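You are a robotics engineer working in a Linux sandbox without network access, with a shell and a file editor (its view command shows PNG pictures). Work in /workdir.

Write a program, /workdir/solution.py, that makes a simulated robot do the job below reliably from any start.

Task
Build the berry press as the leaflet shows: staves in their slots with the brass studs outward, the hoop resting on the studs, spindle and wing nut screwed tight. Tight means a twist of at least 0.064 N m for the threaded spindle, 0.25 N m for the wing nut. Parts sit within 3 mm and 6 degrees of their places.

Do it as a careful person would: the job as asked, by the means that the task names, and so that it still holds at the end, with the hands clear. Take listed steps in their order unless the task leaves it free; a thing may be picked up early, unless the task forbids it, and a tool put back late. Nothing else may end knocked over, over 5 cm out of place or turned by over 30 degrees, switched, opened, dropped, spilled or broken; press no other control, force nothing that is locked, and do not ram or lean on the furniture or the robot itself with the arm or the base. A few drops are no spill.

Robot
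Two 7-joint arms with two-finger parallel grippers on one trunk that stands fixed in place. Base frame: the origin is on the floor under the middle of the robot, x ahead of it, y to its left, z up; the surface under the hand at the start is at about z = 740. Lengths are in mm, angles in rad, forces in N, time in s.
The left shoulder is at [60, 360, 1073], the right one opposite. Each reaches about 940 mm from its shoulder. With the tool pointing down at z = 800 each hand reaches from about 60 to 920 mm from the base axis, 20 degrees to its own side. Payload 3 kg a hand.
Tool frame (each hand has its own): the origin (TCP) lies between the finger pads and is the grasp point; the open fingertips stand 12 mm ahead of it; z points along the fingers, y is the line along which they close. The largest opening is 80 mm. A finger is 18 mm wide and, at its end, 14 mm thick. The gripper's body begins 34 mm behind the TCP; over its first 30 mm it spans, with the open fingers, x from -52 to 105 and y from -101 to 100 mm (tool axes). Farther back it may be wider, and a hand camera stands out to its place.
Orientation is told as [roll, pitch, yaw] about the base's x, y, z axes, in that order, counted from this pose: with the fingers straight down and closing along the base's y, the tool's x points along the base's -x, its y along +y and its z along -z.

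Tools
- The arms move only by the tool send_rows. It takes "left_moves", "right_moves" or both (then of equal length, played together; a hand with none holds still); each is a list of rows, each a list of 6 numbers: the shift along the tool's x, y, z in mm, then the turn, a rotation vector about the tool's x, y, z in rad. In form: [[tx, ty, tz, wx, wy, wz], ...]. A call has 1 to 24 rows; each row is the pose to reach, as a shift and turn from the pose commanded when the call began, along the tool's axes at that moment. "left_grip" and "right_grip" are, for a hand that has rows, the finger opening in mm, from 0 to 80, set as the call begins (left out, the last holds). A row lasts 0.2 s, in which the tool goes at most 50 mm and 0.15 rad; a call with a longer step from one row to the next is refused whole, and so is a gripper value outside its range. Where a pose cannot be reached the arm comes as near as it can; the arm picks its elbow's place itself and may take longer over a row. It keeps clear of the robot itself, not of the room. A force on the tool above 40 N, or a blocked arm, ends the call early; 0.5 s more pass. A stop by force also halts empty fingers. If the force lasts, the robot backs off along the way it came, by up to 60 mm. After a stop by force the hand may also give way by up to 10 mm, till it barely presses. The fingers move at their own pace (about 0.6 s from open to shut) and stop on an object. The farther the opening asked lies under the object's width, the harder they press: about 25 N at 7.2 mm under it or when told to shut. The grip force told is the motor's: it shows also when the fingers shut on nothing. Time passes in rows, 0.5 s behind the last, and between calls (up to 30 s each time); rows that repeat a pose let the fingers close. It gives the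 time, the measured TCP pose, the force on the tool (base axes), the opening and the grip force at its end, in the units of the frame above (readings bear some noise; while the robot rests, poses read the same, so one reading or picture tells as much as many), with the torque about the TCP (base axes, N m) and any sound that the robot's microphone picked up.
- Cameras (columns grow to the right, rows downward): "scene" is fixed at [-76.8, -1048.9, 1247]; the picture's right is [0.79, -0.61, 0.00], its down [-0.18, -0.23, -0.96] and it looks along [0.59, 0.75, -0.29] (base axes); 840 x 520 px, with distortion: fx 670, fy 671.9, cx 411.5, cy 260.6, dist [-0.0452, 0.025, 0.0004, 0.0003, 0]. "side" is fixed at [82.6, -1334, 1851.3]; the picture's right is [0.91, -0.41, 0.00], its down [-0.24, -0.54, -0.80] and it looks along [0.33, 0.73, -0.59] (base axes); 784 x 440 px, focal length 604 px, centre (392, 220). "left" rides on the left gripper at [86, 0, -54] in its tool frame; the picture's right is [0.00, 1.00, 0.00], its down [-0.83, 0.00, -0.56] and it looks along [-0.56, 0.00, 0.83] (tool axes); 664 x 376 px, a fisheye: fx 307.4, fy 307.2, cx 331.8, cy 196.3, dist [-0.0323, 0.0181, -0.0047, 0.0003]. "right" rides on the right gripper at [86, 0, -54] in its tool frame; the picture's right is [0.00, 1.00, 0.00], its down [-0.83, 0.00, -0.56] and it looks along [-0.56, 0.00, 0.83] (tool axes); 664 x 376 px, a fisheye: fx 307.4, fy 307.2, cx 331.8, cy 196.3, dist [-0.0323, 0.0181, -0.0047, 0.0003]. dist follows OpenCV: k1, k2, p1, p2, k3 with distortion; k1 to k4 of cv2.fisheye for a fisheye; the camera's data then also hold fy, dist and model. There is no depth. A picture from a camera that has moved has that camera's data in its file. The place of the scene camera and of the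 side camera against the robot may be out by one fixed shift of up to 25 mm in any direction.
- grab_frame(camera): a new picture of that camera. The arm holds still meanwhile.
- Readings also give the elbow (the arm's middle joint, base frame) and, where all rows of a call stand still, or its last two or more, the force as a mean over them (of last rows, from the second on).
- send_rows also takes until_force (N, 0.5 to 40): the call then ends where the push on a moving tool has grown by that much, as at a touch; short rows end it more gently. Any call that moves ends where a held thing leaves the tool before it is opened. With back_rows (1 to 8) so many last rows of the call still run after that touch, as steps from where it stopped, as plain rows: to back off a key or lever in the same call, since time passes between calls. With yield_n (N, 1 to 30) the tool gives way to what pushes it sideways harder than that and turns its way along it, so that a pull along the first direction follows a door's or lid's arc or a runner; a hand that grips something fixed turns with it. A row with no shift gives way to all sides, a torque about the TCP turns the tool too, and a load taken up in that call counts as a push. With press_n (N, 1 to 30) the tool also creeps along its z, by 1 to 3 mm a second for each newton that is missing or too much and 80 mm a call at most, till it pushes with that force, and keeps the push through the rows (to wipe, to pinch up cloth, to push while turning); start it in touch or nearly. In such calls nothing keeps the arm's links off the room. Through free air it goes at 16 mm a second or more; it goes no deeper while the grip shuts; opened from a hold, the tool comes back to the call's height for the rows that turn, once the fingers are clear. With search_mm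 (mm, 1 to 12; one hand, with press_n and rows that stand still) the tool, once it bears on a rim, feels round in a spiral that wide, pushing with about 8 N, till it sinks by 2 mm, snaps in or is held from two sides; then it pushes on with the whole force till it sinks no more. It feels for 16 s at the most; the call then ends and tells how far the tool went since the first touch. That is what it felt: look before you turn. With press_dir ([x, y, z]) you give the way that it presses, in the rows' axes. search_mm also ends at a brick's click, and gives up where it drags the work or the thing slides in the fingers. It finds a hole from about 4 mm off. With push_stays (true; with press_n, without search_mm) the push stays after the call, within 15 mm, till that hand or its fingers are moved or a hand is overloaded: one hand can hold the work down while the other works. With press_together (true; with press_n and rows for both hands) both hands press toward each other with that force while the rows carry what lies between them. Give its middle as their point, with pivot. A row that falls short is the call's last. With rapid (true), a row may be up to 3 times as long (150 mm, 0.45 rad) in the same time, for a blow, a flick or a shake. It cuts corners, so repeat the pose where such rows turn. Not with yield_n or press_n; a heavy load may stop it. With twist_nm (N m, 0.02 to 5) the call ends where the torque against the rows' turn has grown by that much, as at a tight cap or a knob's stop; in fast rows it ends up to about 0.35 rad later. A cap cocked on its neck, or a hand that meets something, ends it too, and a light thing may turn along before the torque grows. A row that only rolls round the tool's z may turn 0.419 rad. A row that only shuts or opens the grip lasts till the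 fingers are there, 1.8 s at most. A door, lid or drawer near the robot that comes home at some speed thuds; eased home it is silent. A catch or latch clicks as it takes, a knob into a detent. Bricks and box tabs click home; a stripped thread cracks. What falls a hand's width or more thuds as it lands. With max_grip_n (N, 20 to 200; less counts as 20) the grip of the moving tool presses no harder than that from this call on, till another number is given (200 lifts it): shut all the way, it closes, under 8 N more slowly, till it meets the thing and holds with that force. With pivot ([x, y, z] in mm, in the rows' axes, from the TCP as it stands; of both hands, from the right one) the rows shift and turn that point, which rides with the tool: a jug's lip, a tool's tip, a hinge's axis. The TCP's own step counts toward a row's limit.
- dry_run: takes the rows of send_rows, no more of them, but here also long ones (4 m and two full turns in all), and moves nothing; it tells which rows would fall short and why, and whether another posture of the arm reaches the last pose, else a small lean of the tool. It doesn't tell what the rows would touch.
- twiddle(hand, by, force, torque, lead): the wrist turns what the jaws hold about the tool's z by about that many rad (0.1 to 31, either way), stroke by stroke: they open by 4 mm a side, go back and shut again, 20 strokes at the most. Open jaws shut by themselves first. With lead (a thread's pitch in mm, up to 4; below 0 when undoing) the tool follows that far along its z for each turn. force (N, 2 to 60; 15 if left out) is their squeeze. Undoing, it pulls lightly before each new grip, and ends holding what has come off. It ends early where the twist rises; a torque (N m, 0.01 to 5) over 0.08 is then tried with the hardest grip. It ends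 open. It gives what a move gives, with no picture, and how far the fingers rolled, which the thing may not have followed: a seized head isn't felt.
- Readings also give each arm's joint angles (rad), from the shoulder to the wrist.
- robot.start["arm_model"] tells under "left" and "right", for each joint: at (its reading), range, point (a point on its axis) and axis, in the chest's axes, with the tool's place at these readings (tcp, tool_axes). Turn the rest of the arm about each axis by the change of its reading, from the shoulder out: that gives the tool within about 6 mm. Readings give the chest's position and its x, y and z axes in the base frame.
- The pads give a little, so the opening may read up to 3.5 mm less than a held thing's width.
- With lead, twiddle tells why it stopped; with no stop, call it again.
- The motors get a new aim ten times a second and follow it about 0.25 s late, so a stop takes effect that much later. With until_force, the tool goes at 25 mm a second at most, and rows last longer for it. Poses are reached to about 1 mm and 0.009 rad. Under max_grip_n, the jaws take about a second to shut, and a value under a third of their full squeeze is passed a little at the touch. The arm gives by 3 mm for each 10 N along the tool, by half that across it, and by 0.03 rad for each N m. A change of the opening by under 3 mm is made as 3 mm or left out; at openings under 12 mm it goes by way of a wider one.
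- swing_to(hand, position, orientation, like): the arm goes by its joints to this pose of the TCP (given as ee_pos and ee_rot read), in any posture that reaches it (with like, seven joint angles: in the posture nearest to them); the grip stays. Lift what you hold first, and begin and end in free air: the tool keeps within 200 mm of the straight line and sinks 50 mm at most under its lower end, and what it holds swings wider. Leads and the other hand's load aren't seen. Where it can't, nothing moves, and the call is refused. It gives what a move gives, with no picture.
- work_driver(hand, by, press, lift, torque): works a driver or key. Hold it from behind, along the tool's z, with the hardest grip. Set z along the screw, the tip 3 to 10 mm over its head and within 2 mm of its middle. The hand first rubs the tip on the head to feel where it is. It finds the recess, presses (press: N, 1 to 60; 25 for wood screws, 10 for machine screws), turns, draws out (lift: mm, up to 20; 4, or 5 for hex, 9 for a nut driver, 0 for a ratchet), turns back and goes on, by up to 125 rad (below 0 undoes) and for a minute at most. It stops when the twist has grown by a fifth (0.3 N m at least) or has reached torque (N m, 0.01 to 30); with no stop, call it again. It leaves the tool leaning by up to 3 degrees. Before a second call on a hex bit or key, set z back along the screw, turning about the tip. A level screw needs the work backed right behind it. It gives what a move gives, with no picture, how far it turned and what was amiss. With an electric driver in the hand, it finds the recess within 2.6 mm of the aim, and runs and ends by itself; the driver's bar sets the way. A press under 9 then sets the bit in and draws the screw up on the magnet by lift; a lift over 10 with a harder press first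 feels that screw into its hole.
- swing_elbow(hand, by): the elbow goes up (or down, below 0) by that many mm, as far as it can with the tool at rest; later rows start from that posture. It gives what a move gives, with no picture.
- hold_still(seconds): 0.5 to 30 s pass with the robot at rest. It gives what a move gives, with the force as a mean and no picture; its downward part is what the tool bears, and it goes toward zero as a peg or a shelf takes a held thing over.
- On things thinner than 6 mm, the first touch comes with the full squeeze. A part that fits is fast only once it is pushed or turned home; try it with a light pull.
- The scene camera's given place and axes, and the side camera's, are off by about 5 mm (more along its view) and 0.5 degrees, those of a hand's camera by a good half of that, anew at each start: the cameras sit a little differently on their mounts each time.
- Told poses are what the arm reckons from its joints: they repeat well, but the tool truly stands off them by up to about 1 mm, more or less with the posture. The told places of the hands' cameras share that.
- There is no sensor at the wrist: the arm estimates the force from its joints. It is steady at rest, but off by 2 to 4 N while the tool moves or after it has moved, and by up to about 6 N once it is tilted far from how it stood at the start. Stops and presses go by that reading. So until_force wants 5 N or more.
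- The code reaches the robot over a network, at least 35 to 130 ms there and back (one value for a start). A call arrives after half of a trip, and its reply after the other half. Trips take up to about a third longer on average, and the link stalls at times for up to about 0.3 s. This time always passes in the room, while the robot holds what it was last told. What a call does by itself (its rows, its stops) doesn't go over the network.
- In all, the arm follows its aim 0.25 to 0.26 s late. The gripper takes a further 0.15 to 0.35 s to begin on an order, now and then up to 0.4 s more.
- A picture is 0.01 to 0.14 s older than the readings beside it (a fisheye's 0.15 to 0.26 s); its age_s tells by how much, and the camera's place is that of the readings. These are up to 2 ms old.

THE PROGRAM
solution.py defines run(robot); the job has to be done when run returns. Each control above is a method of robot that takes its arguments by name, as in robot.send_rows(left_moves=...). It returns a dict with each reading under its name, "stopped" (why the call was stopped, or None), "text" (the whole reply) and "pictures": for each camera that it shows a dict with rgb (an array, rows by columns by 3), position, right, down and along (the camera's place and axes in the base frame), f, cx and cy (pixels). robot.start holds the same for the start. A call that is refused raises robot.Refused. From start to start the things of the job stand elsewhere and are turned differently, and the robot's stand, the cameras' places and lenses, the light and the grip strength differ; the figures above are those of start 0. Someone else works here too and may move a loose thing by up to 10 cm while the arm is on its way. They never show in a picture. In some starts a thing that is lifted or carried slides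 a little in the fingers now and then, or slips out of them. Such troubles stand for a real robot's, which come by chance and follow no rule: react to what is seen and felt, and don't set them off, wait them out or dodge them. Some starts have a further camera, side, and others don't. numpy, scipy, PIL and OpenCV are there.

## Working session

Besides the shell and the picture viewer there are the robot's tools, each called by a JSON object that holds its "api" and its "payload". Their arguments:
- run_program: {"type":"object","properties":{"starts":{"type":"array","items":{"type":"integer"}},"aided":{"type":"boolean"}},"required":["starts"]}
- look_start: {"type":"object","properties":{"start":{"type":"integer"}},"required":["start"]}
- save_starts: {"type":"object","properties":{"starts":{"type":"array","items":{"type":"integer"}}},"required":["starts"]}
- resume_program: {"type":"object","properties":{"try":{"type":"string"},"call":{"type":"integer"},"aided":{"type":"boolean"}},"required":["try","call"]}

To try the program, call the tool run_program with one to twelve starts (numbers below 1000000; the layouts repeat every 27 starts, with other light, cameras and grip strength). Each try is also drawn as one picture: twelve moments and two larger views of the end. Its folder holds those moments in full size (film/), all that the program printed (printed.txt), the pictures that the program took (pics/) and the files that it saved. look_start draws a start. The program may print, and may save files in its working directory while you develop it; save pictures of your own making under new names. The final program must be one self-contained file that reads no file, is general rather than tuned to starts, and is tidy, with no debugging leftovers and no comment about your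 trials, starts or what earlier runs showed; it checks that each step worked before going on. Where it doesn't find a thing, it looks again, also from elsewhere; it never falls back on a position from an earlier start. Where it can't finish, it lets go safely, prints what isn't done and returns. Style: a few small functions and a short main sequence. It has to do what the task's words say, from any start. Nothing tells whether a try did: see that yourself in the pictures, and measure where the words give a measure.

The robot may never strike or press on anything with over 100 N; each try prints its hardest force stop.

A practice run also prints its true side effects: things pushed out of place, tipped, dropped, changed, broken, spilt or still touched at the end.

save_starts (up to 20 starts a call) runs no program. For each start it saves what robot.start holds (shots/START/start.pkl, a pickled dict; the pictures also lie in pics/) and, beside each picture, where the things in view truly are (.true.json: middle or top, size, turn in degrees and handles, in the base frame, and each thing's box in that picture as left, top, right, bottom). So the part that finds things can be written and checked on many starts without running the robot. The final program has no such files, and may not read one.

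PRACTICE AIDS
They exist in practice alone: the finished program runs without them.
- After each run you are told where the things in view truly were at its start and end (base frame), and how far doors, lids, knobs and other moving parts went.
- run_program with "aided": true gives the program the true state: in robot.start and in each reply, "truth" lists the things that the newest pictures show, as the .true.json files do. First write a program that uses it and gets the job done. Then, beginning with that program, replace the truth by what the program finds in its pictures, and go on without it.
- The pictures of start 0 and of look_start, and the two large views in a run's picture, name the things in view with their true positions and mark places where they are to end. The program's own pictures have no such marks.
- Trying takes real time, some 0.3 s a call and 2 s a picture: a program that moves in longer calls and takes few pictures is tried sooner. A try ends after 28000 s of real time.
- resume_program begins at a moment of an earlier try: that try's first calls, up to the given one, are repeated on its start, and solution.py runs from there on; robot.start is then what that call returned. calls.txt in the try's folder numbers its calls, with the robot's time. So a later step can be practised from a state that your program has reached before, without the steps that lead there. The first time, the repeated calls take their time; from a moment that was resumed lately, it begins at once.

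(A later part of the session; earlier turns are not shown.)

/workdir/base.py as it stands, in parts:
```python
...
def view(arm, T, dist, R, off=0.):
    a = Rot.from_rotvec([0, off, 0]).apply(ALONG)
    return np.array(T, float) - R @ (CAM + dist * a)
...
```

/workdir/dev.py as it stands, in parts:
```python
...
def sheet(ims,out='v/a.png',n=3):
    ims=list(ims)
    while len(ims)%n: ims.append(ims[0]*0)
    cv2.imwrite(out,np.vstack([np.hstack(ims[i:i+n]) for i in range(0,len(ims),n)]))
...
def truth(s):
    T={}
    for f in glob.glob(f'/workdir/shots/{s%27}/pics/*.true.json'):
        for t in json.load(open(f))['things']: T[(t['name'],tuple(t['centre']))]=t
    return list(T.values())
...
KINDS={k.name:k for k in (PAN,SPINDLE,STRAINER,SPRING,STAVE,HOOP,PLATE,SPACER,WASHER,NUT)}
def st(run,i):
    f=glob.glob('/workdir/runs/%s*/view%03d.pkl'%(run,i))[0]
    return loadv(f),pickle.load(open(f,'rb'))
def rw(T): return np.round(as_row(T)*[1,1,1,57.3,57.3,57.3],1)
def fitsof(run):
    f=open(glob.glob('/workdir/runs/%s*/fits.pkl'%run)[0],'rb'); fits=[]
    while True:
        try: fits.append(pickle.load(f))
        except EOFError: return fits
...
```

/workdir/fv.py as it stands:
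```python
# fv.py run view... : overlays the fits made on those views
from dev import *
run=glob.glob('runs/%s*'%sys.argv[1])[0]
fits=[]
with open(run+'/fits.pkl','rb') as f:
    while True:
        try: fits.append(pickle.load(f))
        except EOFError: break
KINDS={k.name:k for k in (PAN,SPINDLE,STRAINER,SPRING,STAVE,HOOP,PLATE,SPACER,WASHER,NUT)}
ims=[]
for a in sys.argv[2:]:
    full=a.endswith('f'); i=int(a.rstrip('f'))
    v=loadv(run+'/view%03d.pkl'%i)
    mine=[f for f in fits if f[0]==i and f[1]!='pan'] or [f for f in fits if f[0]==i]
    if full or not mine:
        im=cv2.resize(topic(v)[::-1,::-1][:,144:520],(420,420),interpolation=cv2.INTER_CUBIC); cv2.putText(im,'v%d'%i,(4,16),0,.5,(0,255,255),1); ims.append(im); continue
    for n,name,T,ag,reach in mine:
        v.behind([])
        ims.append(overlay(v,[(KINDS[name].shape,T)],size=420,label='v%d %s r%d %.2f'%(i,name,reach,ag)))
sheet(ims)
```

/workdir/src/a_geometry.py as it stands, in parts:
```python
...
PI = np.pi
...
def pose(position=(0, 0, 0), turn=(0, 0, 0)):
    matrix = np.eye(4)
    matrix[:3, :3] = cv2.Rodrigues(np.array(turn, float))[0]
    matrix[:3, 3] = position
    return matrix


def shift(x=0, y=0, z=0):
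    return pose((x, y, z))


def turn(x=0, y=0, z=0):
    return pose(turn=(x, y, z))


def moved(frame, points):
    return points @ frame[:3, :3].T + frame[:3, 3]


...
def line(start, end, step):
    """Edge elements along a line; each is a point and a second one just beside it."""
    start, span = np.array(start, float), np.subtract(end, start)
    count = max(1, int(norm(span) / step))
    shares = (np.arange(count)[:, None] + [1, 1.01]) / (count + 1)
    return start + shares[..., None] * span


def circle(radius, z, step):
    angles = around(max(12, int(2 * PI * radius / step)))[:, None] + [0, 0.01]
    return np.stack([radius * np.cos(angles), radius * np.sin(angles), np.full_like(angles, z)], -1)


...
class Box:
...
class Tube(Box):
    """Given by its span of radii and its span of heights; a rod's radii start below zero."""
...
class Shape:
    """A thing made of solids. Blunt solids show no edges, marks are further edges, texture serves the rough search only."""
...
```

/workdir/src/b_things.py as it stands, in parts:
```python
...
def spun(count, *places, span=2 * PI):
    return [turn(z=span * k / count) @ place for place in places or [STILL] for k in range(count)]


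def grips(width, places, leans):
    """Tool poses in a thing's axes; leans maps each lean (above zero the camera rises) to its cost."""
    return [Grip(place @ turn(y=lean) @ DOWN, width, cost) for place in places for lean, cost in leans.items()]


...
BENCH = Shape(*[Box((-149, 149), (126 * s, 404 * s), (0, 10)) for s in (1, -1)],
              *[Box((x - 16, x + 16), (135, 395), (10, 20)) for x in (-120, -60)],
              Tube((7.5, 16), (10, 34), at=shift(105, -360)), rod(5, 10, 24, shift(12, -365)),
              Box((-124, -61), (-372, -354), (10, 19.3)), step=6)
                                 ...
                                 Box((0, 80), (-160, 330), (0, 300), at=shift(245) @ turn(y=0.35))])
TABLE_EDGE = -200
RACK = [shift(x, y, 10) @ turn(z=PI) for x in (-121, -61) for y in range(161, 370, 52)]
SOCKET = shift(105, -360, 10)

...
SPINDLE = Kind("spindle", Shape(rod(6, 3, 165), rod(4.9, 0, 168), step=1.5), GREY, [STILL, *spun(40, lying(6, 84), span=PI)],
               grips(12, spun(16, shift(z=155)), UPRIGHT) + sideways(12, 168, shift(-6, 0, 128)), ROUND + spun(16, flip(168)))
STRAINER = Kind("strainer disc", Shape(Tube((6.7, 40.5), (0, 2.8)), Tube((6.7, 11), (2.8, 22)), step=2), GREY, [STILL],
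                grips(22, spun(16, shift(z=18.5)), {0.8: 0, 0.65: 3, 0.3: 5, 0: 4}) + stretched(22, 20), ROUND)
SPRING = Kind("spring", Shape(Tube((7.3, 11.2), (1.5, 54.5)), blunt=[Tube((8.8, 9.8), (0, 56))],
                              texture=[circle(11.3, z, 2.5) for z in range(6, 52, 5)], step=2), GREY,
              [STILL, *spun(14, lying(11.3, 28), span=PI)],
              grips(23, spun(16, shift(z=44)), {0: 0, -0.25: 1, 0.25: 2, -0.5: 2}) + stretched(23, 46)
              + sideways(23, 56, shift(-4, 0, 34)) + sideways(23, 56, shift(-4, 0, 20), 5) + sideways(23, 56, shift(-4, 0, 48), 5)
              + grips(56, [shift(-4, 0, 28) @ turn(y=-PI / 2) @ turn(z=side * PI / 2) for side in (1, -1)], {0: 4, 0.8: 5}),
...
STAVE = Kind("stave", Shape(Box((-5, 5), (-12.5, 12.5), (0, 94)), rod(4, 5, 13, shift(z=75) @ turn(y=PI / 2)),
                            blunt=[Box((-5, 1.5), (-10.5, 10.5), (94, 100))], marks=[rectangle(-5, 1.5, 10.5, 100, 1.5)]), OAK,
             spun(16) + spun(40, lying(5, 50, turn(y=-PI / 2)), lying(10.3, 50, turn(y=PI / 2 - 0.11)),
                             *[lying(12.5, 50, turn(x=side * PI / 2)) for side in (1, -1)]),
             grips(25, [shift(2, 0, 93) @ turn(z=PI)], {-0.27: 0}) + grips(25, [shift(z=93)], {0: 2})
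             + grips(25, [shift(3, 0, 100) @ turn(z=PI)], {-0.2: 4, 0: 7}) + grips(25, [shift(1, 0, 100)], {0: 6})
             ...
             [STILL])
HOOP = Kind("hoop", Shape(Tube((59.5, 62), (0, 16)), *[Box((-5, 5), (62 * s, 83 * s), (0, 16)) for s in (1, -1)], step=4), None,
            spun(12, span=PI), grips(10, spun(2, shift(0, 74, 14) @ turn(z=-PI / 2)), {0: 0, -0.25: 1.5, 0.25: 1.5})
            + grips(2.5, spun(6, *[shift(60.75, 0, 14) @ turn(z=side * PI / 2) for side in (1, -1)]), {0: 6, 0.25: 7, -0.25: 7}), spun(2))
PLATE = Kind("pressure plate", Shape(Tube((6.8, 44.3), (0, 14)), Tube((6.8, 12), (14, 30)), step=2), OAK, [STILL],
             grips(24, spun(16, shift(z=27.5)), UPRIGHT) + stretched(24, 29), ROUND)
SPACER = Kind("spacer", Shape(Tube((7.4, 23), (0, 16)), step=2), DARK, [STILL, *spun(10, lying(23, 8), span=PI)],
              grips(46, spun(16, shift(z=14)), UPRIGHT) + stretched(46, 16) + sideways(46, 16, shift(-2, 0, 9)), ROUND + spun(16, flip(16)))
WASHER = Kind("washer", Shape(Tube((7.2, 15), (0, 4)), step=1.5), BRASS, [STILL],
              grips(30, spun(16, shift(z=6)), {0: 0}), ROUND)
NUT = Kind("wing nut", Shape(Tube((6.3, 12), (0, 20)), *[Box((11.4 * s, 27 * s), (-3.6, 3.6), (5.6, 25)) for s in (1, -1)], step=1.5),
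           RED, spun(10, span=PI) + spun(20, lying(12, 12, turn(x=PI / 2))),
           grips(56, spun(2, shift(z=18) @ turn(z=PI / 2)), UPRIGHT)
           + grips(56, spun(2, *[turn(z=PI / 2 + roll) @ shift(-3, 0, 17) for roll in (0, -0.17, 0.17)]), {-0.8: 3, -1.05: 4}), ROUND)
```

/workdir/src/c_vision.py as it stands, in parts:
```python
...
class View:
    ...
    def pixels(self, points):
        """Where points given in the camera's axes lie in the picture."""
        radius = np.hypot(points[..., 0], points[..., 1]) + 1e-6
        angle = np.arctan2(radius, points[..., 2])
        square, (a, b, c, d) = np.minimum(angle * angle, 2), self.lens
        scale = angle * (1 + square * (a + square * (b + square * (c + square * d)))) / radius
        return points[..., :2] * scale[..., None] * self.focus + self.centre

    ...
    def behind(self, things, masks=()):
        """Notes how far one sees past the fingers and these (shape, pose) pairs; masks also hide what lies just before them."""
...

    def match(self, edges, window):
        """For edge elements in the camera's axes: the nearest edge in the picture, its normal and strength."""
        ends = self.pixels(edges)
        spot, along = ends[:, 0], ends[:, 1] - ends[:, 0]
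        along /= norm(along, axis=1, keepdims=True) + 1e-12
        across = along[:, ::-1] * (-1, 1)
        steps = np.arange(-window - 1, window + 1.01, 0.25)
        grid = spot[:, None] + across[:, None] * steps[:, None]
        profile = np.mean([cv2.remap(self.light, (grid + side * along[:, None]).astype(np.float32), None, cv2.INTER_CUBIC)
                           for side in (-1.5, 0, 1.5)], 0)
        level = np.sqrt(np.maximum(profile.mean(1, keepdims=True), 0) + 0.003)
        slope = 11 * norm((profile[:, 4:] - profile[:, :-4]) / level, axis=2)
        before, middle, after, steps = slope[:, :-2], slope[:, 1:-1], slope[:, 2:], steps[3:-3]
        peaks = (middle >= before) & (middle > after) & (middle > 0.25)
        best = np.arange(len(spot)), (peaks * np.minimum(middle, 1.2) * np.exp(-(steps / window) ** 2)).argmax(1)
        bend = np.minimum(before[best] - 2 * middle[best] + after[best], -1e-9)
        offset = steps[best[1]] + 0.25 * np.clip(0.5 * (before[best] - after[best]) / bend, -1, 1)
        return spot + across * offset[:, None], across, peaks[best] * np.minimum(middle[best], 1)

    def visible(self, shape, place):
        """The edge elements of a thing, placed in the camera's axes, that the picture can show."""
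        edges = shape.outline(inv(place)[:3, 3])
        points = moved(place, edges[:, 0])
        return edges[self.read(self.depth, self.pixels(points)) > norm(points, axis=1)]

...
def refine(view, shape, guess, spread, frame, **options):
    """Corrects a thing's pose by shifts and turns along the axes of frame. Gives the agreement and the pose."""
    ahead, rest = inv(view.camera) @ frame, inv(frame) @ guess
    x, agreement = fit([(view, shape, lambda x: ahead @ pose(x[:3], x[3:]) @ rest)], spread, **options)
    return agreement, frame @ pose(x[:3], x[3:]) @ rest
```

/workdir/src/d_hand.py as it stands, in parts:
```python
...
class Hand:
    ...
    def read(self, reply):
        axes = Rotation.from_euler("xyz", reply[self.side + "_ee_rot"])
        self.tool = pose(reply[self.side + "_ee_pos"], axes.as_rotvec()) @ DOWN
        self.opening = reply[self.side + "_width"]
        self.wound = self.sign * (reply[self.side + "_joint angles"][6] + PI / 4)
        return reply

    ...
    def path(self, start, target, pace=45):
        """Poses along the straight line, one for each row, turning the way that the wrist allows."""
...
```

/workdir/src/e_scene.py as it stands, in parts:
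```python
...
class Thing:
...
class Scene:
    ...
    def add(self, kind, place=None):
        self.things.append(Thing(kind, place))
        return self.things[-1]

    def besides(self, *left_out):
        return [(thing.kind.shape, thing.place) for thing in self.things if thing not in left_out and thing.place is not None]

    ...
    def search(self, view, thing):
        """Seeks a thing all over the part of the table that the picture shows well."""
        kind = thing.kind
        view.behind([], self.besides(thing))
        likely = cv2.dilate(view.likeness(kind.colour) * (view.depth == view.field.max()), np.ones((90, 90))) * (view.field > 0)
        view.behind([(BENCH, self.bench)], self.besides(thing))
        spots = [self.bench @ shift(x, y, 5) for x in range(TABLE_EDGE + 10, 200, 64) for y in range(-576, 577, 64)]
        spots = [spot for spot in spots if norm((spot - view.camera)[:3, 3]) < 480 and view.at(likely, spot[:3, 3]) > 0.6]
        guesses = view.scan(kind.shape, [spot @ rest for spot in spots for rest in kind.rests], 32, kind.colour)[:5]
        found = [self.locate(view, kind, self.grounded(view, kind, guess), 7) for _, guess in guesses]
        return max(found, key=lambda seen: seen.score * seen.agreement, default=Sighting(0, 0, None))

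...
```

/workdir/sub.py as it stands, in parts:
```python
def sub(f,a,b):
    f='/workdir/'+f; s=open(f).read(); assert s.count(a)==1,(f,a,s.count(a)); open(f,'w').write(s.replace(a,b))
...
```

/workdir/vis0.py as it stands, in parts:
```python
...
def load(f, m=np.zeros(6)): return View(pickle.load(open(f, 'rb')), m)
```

View /workdir/v/a.png

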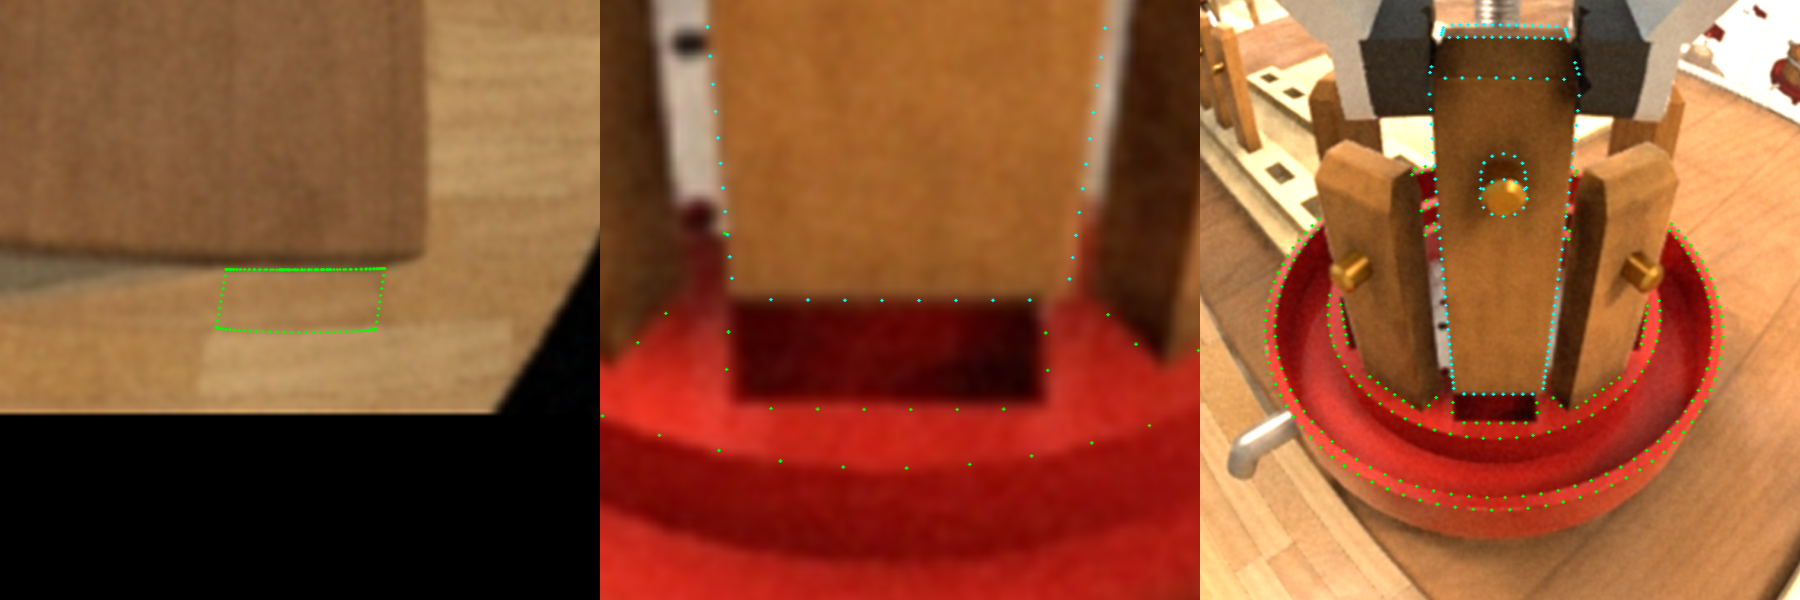

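```bash
cd /workdir && cat > probes.py <<'E'
import glob,re,sys
for d in sorted(sum([glob.glob('runs/%s*'%a) for a in sys.argv[1:]],[])):
    out=[];cur=None
    try: L=open(d+'/log.txt').read().split('\n')
    except: continue
    for l in L:
        if '===' in l: cur=[l.split('=== ')[1][:4],'',0]; out.append(cur)
        elif cur and ' plan ' in l and 'cost' in l: cur[1]='L' if ' left ' in l else 'R'
        elif cur and 'F touch' in l: cur[2]+=1
    print(d[5:],' '.join(f'{a if a!="stav" else ""}{b}{c}' for a,b,c in out))
E
python3 probes.py 033 034
```

```text
034_start108 
034_start109 spinR1 straR0 spriR0 L0 R2 L0 L0 L4 L1 L2 L0 L0 L0 hoopL0 presR0 spacR0 spacR0
034_start110 
034_start114 spinR0 straR0 spriR0 L0 R0 R0 L0 L0 L0 L0 L0 L0 L0 hoopL0 presR0 spacR0 spacR0 washR0 wing0
034_start115 
034_start117 spinR1 straR0 spriR0 R0 R2 R0 L1 L0 R0 R0 L0 L0 L0 hoopL0 presR0 spacR0 spacL0 washR0 wing0
034_start121 spinR0 straR0 spriR0 L1 R2 L0 L0 L0 L0 L0 L0 L0 L0 hoopL0 presR0 spacR0 spacR0 washR0 wingL0
034_start124 spinR0 straR0 spriR0 L1 R0 R0 L0 L0 R6
034_start127 spinR0 straR0 spriR0 R3 L0 L0 L0 L1 L0 L0 L0 L0 L0 hoopL0 presR0 spacR0 spacR0 washR0 wing0
034_start128 
034_start132 spinR0 straR0 spriR0 R2 R0 R0 L0 L0 R0 R0 R0 L0 L0 hoopL0 presR0 spacR0 spacR0 washR0 wingR1
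034_start134 spinR0
```

```bash
cd /workdir && python3 fv.py 034_start132 76 81 83 85 82 92 
```

```text
(no output)
```

View /workdir/v/a.png

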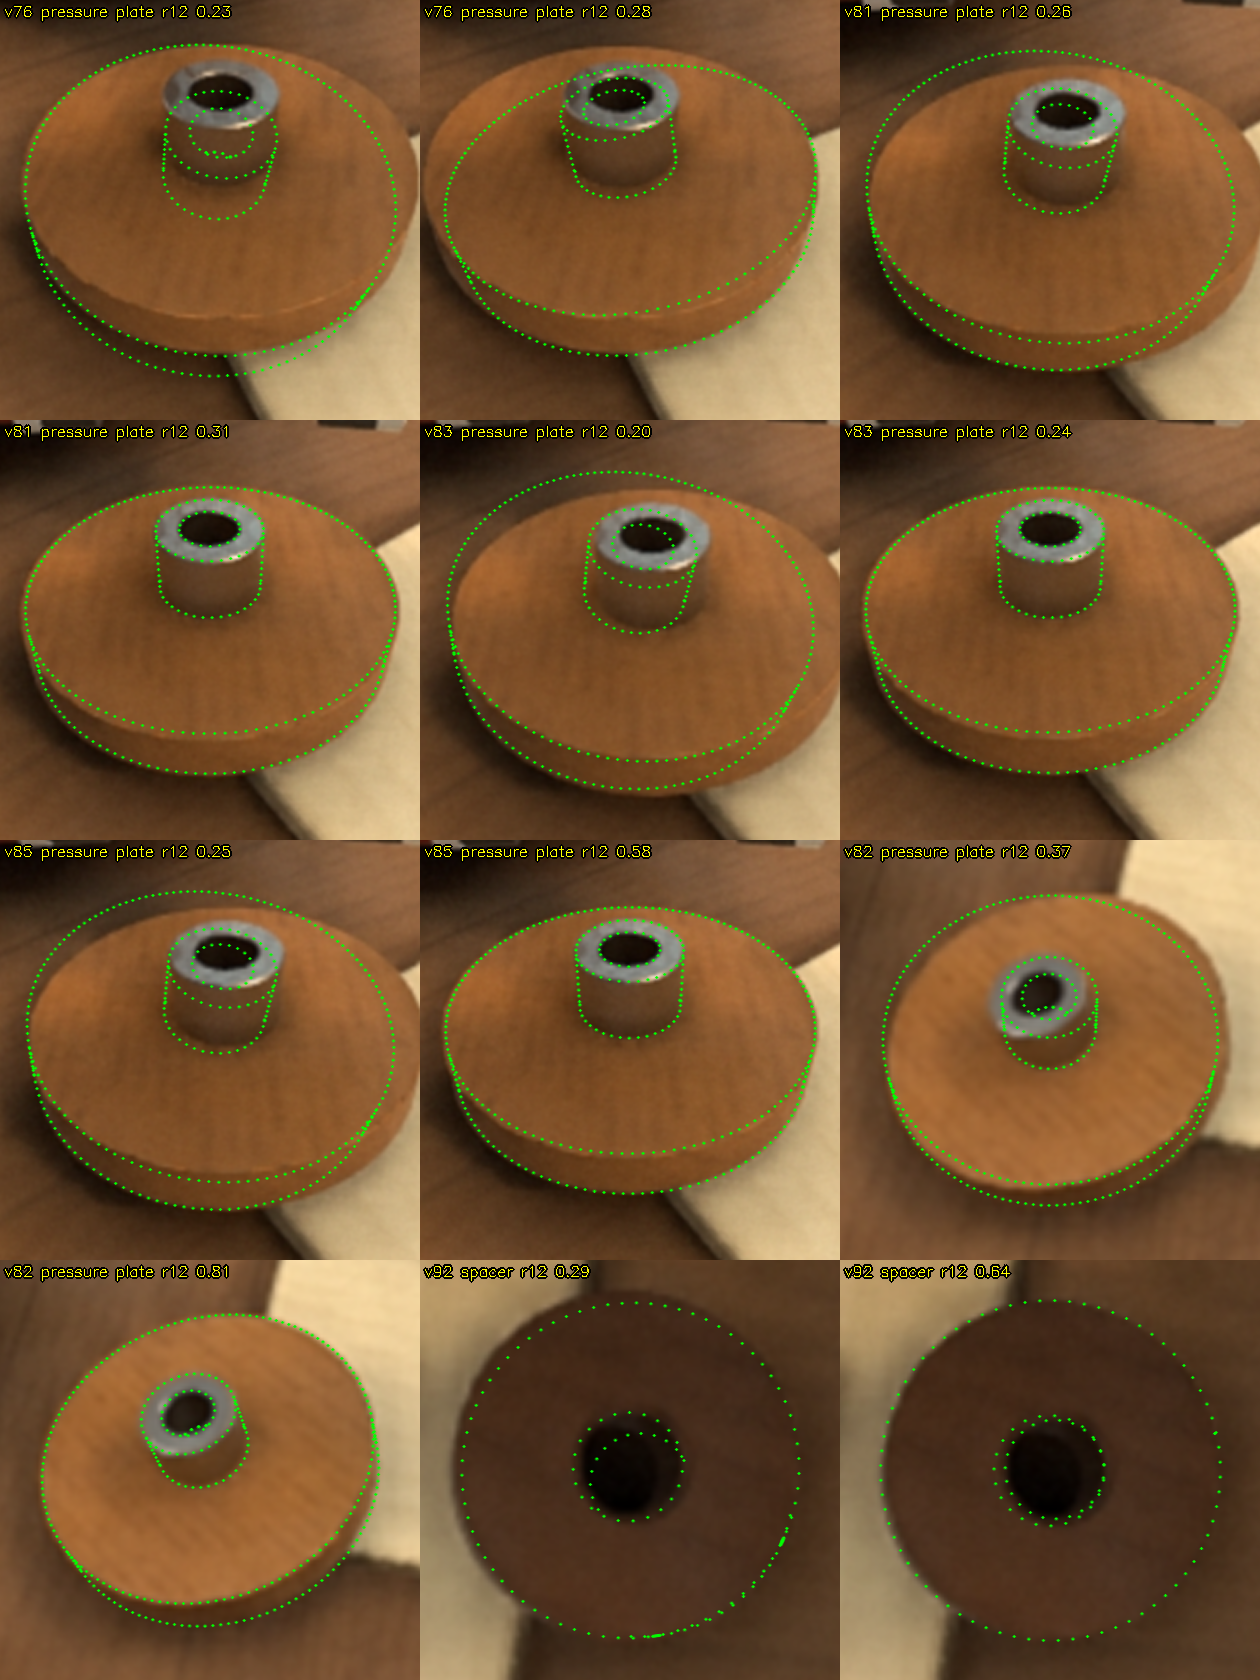

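```bash
cd /workdir && cat > zoom.py <<'E'
from dev import *
def zoom(run,i,name,pts,half=45,gain=3,k=-1):
    v,d=st(run,i); F=[f for f in fitsof(run) if f[0]==i and f[1]==name]; T=max(F,key=lambda f:f[3])[2]; v.behind([]); sh=KINDS[name].shape
    uv=v.pixels(moved(inv(v.camera)@T,v.visible(sh,inv(v.camera)@T)[:,0])); ims=[]
    cs={'l':uv[uv[:,0].argmax()],'r':uv[uv[:,0].argmin()],'b':uv[uv[:,1].argmin()],'t':uv[uv[:,1].argmax()],'c':uv.mean(0)}
    for p in pts:
        c=cs[p]; sc=210/half; M=np.array([[-sc,0,210+sc*c[0]],[0,-sc,210+sc*c[1]]]); im=cv2.warpAffine((np.clip(v.light*gain,0,1)**(1/2.2)*255).astype(np.uint8)[:,:,::-1].copy(),M,(420,420),flags=cv2.INTER_CUBIC)
        for q in uv@M[:,:2].T+M[:,2]: cv2.circle(im,(int(q[0]*16),int(q[1]*16)),16,(0,255,0),-1,cv2.LINE_AA,4)
        ims.append(im)
    return ims
if __name__=='__main__':
    sheet(zoom('034_start132',86,'pressure plate','lbt',gain=2)+zoom('034_start121',78,'pressure plate','b',gain=2)+zoom('034_start132',72,'hoop','lbt',gain=1.2,half=60)+zoom('034_start114',70,'hoop','t',gain=1.2,half=60),n=4)
E
python3 zoom.py
```

```text
(no output)
```

View /workdir/v/a.png

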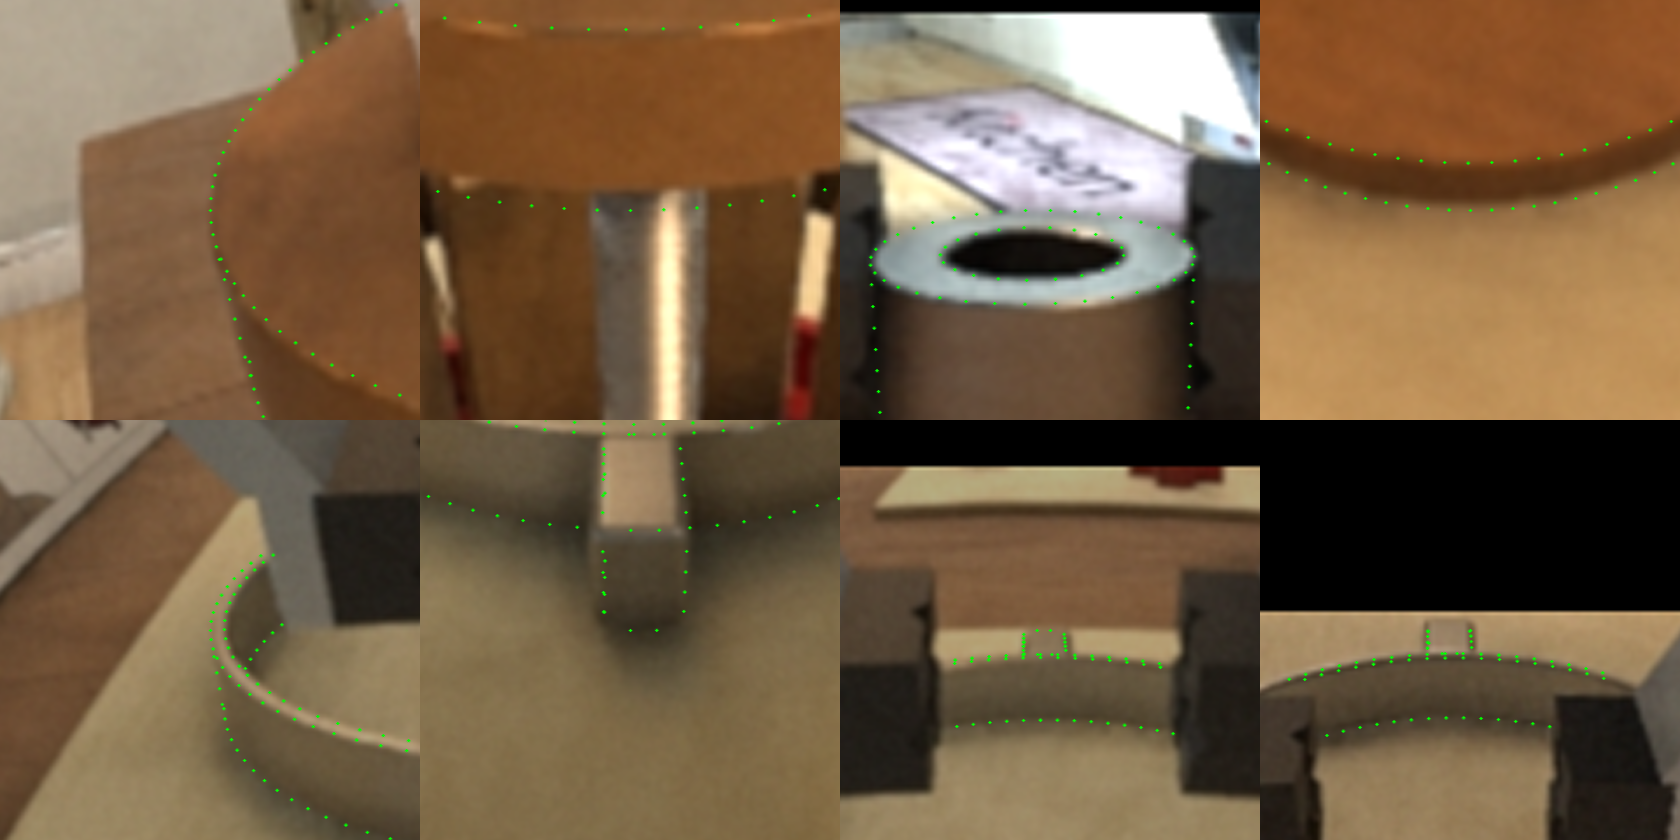

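```bash
cd /workdir && cat > refit.py <<'E'
from dev import *
RUNS34=sorted(glob.glob('runs/034*'))+sorted(glob.glob('runs/033*'))
def data(name,maxn=14):
    out=[]
    for r in RUNS34:
        if not os.path.exists(r+'/fits.pkl'): continue
        best={}
        for n,k,T,ag,reach in fitsof(r[5:]):
            if k==name and ag>.5 and ag>best.get(n,(0,))[0]: best[n]=(ag,T)
        for n,(ag,T) in best.items(): out.append((r,n,T))
    rng=np.random.default_rng(0); out=[out[i] for i in rng.permutation(len(out))]; res=[]
    for r,n,T in out:
        v,d=st(r[5:],n); mid=moved(T,KINDS[name].shape.middle)
        if norm(mid-v.camera[:3,3])>200 or d['bench'] is None: continue
        v.behind([(BENCH,d['bench'])]+[(KINDS[k].shape,p) for k,p,f in d['things'] if p is not None and (k!=name or f and norm((p-T)[:3,3])>8)])
        res.append((v,T))
        if len(res)==maxn: break
    return res
def cost(shape,D,mid):
    s=0
    for v,T in D:
        fr=pose(moved(T,mid)); s+=refine(v,shape,T,(1,1,.7,.01,.01,.02),fr,windows=(3,2,1.5))[0]
    return s/len(D)
M={'pressure plate':(lambda p:Shape(Tube((p[0],p[1]),(p[2],14)),Tube((p[0],p[3]),(14,p[4])),step=2),[6.8,44.3,1.5,12,30]),
 'hoop':(lambda p:Shape(Tube((p[0],p[1]),(p[5],16)),*[Box((-p[2],p[2]),(62*s,p[3]*s),(p[5],p[4])) for s in (1,-1)],step=4),[59.5,62,5.8,83,16,0]),
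 'spacer':(lambda p:Shape(Tube((p[0],p[1]),(p[2],16)),step=2),[7.4,23,0]),
 'washer':(lambda p:Shape(Tube((p[0],p[1]),(p[2],4)),step=1.5),[7.2,15,0]),
 'strainer disc':(lambda p:Shape(Tube((p[0],p[1]),(0,p[2])),Tube((p[0],p[3]),(p[2],p[4])),step=2),[6.7,40.5,2.8,11,22]),
 'wing nut':(lambda p:Shape(Tube((p[0],p[1]),(p[7],p[2])),*[Box((p[3]*s,p[4]*s),(-p[5],p[5]),(p[6],25)) for s in (1,-1)],step=1.5),[6.3,12,20,11.4,27,3.6,5.6,0]),
}
for name in sys.argv[1:]:
    mk,p=M[name]; p=np.array(p,float); D=data(name); mid=KINDS[name].shape.middle; c=cost(mk(p),D,mid); print(name,len(D),'old',cost(KINDS[name].shape,D,mid),c,flush=True)
    for step in (.6,.3,.3,.15):
        for i in range(len(p)):
            for s in (step,-step):
                while True:
                    q=p.copy(); q[i]+=s; e=cost(mk(q),D,mid)
                    if e>c+.001: p,c=q,e
                    else: break
    print('  ->',p,c,flush=True)
E
(timeout 560 python3 refit.py "pressure plate" spacer "wing nut" > /tmp/r1.txt 2>&1 &) ; timeout 560 python3 refit.py hoop washer "strainer disc"; sleep 20; cat /tmp/r1.txt
```

```text
hoop 14 old 0.7033978707204331 0.6917141127570909
  -> [59.8 62.   5.2 82.7 16.3  0. ] 0.7649444934185751
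washer 14 old 0.7625485144626268 0.7625485144626268
  -> [ 7.5 15.  -0.3] 0.7976617461779406
strainer disc 14 old 0.732805080656895 0.732805080656895
  -> [ 6.85 40.8   2.65 10.7  22.15] 0.756501597893509
pressure plate 14 old 0.7319953931884574 0.7822116668739244
  -> [ 6.8  44.75  2.1  12.   30.15] 0.8028537634170514
spacer 14 old 0.6931566226707876 0.6931566226707876
  -> [ 8. 23.  0.] 0.7506803225789753
wing nut 7 old 0.6480772462276977 0.6480772462276977
  -> [ 6.6  12.   19.85  9.75 27.45  3.3   5.   -0.15] 0.7172314732933885
```

```bash
cd /workdir && cat sub.py && python3 - <<'E'
from sub import *
f='src/b_things.py'
sub(f,'Shape(Tube((6.7, 40.5), (0, 2.8)), Tube((6.7, 11), (2.8, 22)), step=2)','Shape(Tube((6.8, 40.7), (0, 2.7)), Tube((6.8, 10.8), (2.7, 22.1)), step=2)')
sub(f,'Shape(Tube((59.5, 62), (0, 16)), *[Box((-5, 5), (62 * s, 83 * s), (0, 16))','Shape(Tube((59.8, 62), (0, 16)), *[Box((-5.4, 5.4), (62 * s, 82.8 * s), (0, 16.2))')
sub(f,'grips(10, spun(2, shift(0, 74, 14)','grips(12, spun(2, shift(0, 74, 14)')
sub(f,'Shape(Tube((6.8, 44.3), (0, 14)), Tube((6.8, 12), (14, 30)), step=2)','Shape(Tube((6.8, 44.7), (2, 14)), Tube((6.8, 12), (14, 30.1)), blunt=[Tube((6.8, 42.5), (0, 2))], step=2)')
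sub(f,'Tube((7.4, 23), (0, 16))','Tube((7.9, 23), (0, 16))')
sub(f,'Tube((7.2, 15), (0, 4))','Tube((7.4, 15), (0, 4))')
sub(f,'Shape(Tube((6.3, 12), (0, 20)), *[Box((11.4 * s, 27 * s), (-3.6, 3.6), (5.6, 25))','Shape(Tube((6.6, 12), (0, 19.9)), *[Box((9.8 * s, 27.5 * s), (-3.3, 3.3), (5, 25))')
E
cat > gt.py <<'E'
# ground truth of loose things per run (pose when first gripped, else last known)
from dev import *
import re
G={}
for r in sorted(glob.glob('runs/034*')):
    views=sorted(glob.glob(r+'/view*.pkl')); ds=[pickle.load(open(f,'rb')) for f in views]
    n=len(ds[-1]['things']); gt={}
    for j in range(12,n):
        hist=[(i,d['things'][j]) for i,d in enumerate(ds) if len(d['things'])>j and d['things'][j][1] is not None]
        if not hist: continue
        low=[]
        for i,t in hist:
            if t[1][2,3]>775: break
            low.append(t)
        gt[j]=(low[-1][0],low[-1][1])
    sv=[i+1 for i,d in enumerate(ds) if len(d['things'])>12 and any(t[1] is None for t in d['things']) and not any(t[2] for t in d['things']) and i<19]
    G[r[5:]]=(sv,gt); print(r,sv,[(k[:4],rw(p)[:3].astype(int).tolist(),int(np.degrees(np.arccos(min(1,p[2,2]))))) for k,p in gt.values()])
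pickle.dump(G,open('GT34.pkl','wb'))
E
python3 gt.py
```

```text
def sub(f,a,b):
    f='/workdir/'+f; s=open(f).read(); assert s.count(a)==1,(f,a,s.count(a)); open(f,'w').write(s.replace(a,b))
def cut(f,a,b,new):
    f='/workdir/'+f; s=open(f).read(); i=s.index(a); j=s.index(b,i+1) if b else len(s); open(f,'w').write(s[:i]+new+s[j:])
runs/034_start108 [6, 7, 8, 9, 10, 11, 12, 13, 14, 15, 16] [('pres', [640, -200, 750], 0), ('stra', [836, -231, 750], 0), ('spac', [838, -335, 750], 0), ('spac', [746, -181, 750], 0), ('wash', [649, -418, 759], 0), ('wing', [604, -302, 750], 0), ('hoop', [793, 212, 749], 0)]
runs/034_start109 [6, 7, 8] [('pres', [665, -197, 750], 0), ('stra', [822, -131, 750], 0), ('spac', [820, -234, 750], 0), ('spac', [527, -496, 762], 60), ('wash', [628, -311, 766], 6), ('wing', [588, -120, 750], 0), ('spri', [621, -240, 751], 0), ('hoop', [792, 313, 750], 0)]
runs/034_start110 [6, 7, 8, 9, 10, 11, 12, 13, 14, 15, 16] [('pres', [727, -184, 749], 0), ('stra', [836, -150, 748], 0), ('spac', [608, -172, 748], 0), ('spac', [800, -427, 741], 13), ('wash', [661, -367, 757], 0), ('wing', [650, -288, 748], 0), ('hoop', [803, 265, 749], 0)]
runs/034_start114 [6, 7, 8, 9] [('pres', [723, -190, 749], 0), ('stra', [843, -191, 750], 0), ('spac', [840, -294, 749], 0), ('spac', [765, -411, 749], 0), ('wash', [649, -368, 757], 0), ('wing', [594, -149, 750], 90), ('spri', [530, -365, 750], 90), ('hoop', [820, 252, 749], 0)]
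runs/034_start115 [6, 7, 8, 9, 10, 11, 12, 13, 14, 15, 16, 17] [('pres', [689, -201, 749], 0), ('stra', [920, -240, 742], 10), ('spac', [755, -336, 749], 0), ('spac', [841, -474, 742], 14), ('wash', [654, -413, 758], 0), ('wing', [608, -349, 749], 0), ('hoop', [814, 213, 749], 0)]
runs/034_start117 [6, 7, 8, 9] [('pres', [604, -213, 750], 0), ('stra', [823, -209, 750], 0), ('spac', [839, -335, 750], 0), ('spac', [749, -340, 750], 0), ('wash', [650, -417, 758], 0), ('wing', [577, -363, 749], 89), ('spri', [740, -457, 750], 0), ('hoop', [800, 209, 748], 0)]
runs/034_start121 [6, 7, 8, 9, 10] [('pres', [715, -134, 750], 0), ('stra', [834, -130, 750], 0), ('spac', [613, -115, 750], 0), ('spac', [789, -373, 745], 13), ('wash', [645, -312, 758], 0), ('wing', [584, -296, 740], 97), ('spri', [606, -245, 750], 0), ('hoop', [800, 314, 750], 0)]
runs/034_start124 [6, 7, 8, 9, 10, 11, 12, 13, 14] [('pres', [714, -181, 749], 0), ('stra', [834, -178, 750], 0), ('spac', [834, -282, 749], 0), ('spac', [618, -183, 749], 0), ('wash', [644, -362, 758], 0), ('wing', [638, -264, 750], 0), ('spri', [909, -300, 750], 90), ('hoop', [800, 263, 748], 0)]
runs/034_start127 [6, 7, 8, 9, 10, 11, 12, 13] [('pres', [585, -96, 748], 12), ('stra', [915, -141, 746], 8), ('spac', [836, -244, 750], 0), ('spac', [746, -250, 750], 0), ('wash', [648, -327, 758], 0), ('wing', [579, -320, 749], 88), ('spri', [762, -107, 749], 0), ('hoop', [792, 302, 749], 0)]
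runs/034_start128 [6, 7, 8, 9, 10, 11, 12, 13, 14, 15, 16, 17] [('pres', [613, 15, 747], 0), ('stra', [838, -36, 748], 0), ('spac', [839, -140, 748], 0), ('spac', [749, -144, 748], 0), ('wash', [647, -220, 762], 5), ('wing', [617, -158, 749], 0), ('hoop', [800, 407, 748], 0)]
runs/034_start132 [6, 7, 8, 9, 10, 11] [('pres', [620, -268, 748], 12), ('stra', [846, -339, 750], 0), ('spac', [840, -441, 750], 0), ('spac', [583, -503, 747], 17), ('wash', [647, -511, 758], 0), ('wing', [737, -336, 750], 0), ('spri', [701, -540, 750], 0), ('hoop', [835, 106, 750], 0)]
runs/034_start134 [6, 7, 8, 9, 10] [('pres', [600, -307, 749], 13), ('stra', [845, -333, 748], 0), ('spac', [722, -332, 748], 0), ('spac', [849, -436, 747], 0), ('wash', [661, -522, 757], 0), ('wing', [598, -469, 741], 98), ('spri', [531, -530, 749], 90), ('hoop', [799, 110, 748], 0)]
```

```bash
cd /workdir && python3 - <<'E'
from sub import *
sub('src/b_things.py','TABLE_EDGE = -200\n','TABLE_EDGE = -200\nBEYOND_TABLE = Shape(blunt=[Box((-500, TABLE_EDGE + 4), (-700, 700), (-1, 0))])\n')
sub('src/c_vision.py','''    def match(self, edges, window):''','''    def without(self, shape, place):
        """Leaves the edges of a known thing out of account."""
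        place = inv(self.camera) @ place
        for pixel in self.pixels(moved(place, self.visible(shape, place)[:, 0])):
            cv2.circle(self.depth, np.round(pixel).astype(int), 3, 0, -1)

    def match(self, edges, window):''')
sub('src/e_scene.py','''        view.behind([(BENCH, self.bench)], self.besides(thing))
''','''        view.behind([(BENCH, self.bench)], [(BEYOND_TABLE, self.bench), *self.besides(thing)]).without(BENCH, self.bench)
''')
E
cat > t26.py <<'E'
from dev import *
G=pickle.load(open('GT34.pkl','rb')); part=int(sys.argv[1]); out=[]
def mk(d):
    sc=Scene.__new__(Scene); sc.bench=d['bench']; sc.things=[Thing(KINDS[n],p) for n,p,f in d['things'][:12]]; sc.pan=sc.things[0]; sc.fitted=[]; return sc
for run in list(G)[part::2]:
    sv,gt=G[run]; s=int(run.split('start')[1]); gt=dict(gt)
    if s==109: gt[15]=('spacer',pose([727,-378,745],[.3,0,0]))
    if 18 not in gt:
        c=[t['centre'] for t in truth(s) if 'spring' in t['name']][0]; gt[18]=('spring',pose(c,[0,0,PI/2])@turn(y=PI/2)@shift(z=-28))
    for i in sv[:5]:
        v,d=st(run,i)
        for kind in (PLATE,STRAINER,SPACER,WASHER,NUT,SPRING,HOOP):
            sc=mk(d); th=sc.add(kind); t=time.time(); r=sc.search(v,th); t=time.time()-t
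            if r.place is None: continue
            m=moved(r.place,kind.shape.middle); e=min(norm((moved(T,kind.shape.middle)-m)[:2]) for n,T in gt.values() if n==kind.name)
            out.append((run,i,kind.name,'A',e,r.score,r.agreement,r.place,t,norm(m-v.camera[:3,3])))
        if i in sv[:5:2]:
          for kind in (PLATE,STRAINER,SPACER,WASHER,NUT,SPRING,HOOP,STAVE,SPINDLE):
            sc=mk(d); [sc.add(KINDS[n],T) for n,T in gt.values()]; th=sc.add(kind); t=time.time(); r=sc.search(v,th); t=time.time()-t
            if r.place is not None: out.append((run,i,kind.name,'B',999,r.score,r.agreement,r.place,t,norm(moved(r.place,kind.shape.middle)-v.camera[:3,3])))
    pickle.dump(out,open(f'/tmp/t26_{part}.pkl','wb'))
E
cat > t26s.py <<'E'
from dev import *
R=sum([pickle.load(open(f,'rb')) for f in glob.glob('/tmp/t26_*.pkl')],[])
import matplotlib; matplotlib.use('Agg'); import matplotlib.pyplot as plt
fig,ax=plt.subplots(3,3,figsize=(13,10))
for a,k in zip(ax.flat,(PLATE,STRAINER,SPACER,WASHER,NUT,SPRING,HOOP,STAVE,SPINDLE)):
    for r in R:
        if r[2]==k.name: a.plot(r[5],r[6],'g.' if r[4]<14 else 'rx' if r[3]=='A' else 'm+')
    a.set_title(k.name+' %.1fs'%np.mean([r[8] for r in R if r[2]==k.name]+[0])); a.set_xlim(.15,.85); a.set_ylim(.1,1); a.grid()
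plt.tight_layout(); plt.savefig('v/a.png',dpi=85)
E
export OMP_NUM_THREADS=1 OPENBLAS_NUM_THREADS=1; (python3 t26.py 0 &  python3 t26.py 1; wait); python3 t26s.py
```

```text
Still running in the background as job /tmp/bash_jobs.1000/415085594fcc (pid 6271).
```

```bash
cd /workdir && ls -la /tmp/t26_*; python3 -c "
import pickle,glob
for f in glob.glob('/tmp/t26_*.pkl'): R=pickle.load(open(f,'rb')); print(len(R),R[-1][0],sum(r[8] for r in R))"; cat /tmp/bash_jobs.1000/415085594fcc/stderr
```

```text
-rw-r--r-- 1 agent agent 46988 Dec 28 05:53 /tmp/t26_0.pkl
-rw-r--r-- 1 agent agent 48880 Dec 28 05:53 /tmp/t26_1.pkl
186 034_start115 778.82342004776
193 034_start124 772.2807438373566
```

```bash
cd /workdir && python3 t26s.py
```

```text
Traceback (most recent call last):
  File "/workdir/t26s.py", line 3, in <module>
    import matplotlib; matplotlib.use('Agg'); import matplotlib.pyplot as plt
    ^^^^^^^^^^^^^^^^^
ModuleNotFoundError: No module named 'matplotlib'
```

View /workdir/v/a.png

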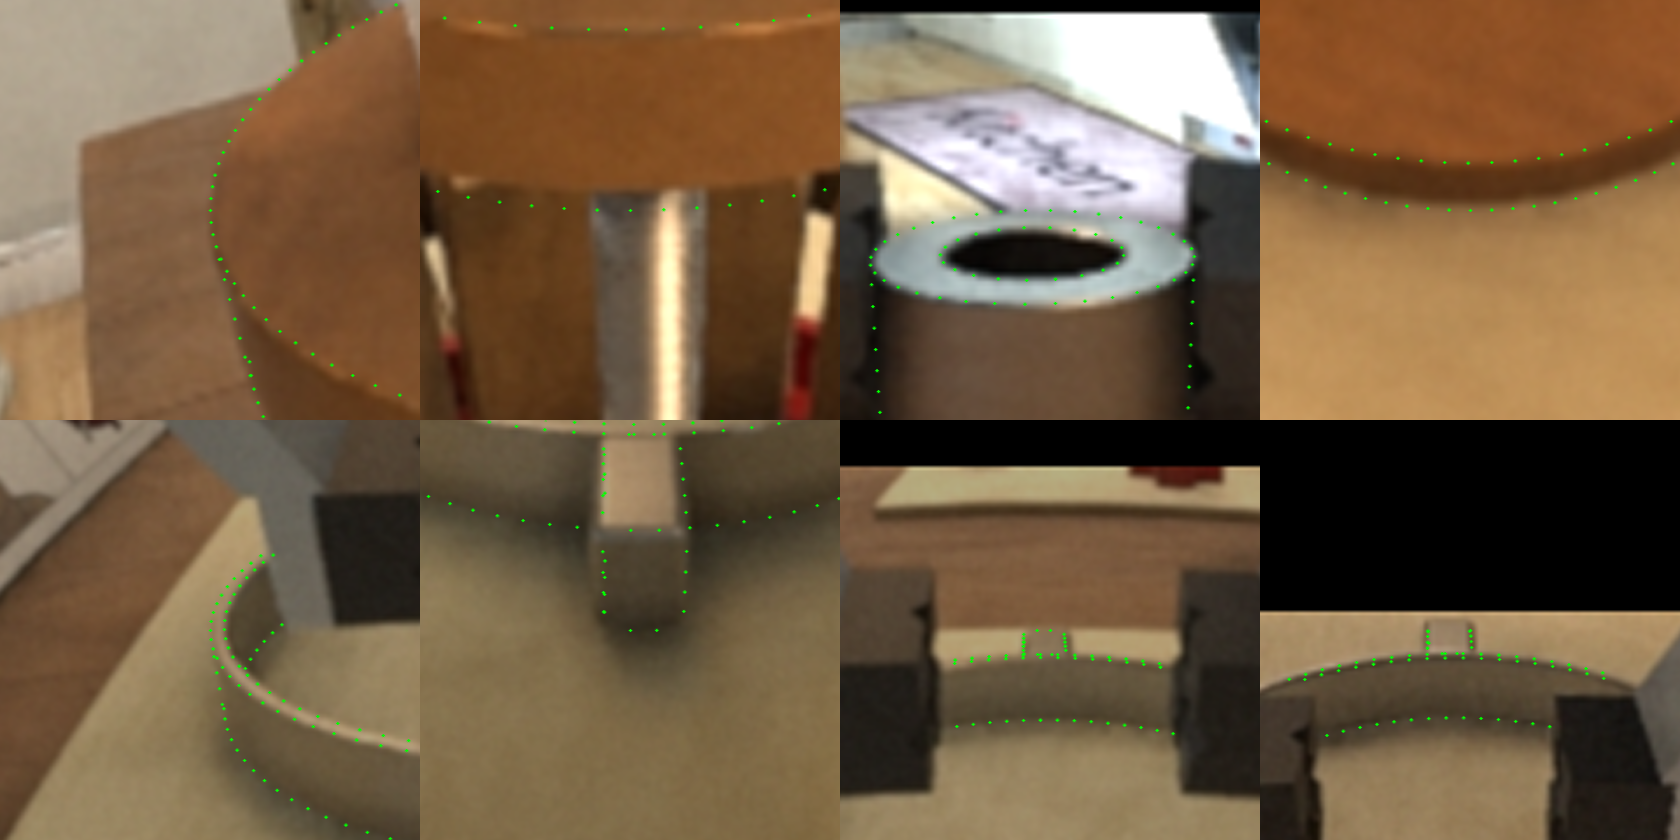

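```bash
cd /workdir && cat > t26s.py <<'E'
from dev import *
R=sum([pickle.load(open(f,'rb')) for f in glob.glob('/tmp/t26_*.pkl')],[]); ims=[]
for k in (PLATE,STRAINER,SPACER,WASHER,NUT,SPRING,HOOP,STAVE,SPINDLE):
    im=np.full((330,380,3),255,np.uint8); P=lambda s,a:(int((s-.1)*470),int(325-a*310))
    for g in np.arange(.1,1.01,.1):
        cv2.line(im,P(g,0),P(g,1),(225,)*3); cv2.line(im,P(0,g),P(1,g),(225,)*3); cv2.putText(im,'%.1f'%g,P(g,0),0,.35,(0,0,0)); cv2.putText(im,'%.1f'%g,P(.1,g),0,.35,(0,0,0))
    for r in R:
        if r[2]==k.name: cv2.circle(im,P(r[5],r[6]),3,(0,160,0) if r[4]<14 else (0,0,255) if r[3]=='A' else (255,0,255),-1)
    cv2.putText(im,k.name+' %.1fs'%np.mean([r[8] for r in R if r[2]==k.name]+[0]),(40,14),0,.5,(0,0,0)); ims.append(im)
sheet(ims)
E
python3 t26s.py
```

```text
(no output)
```

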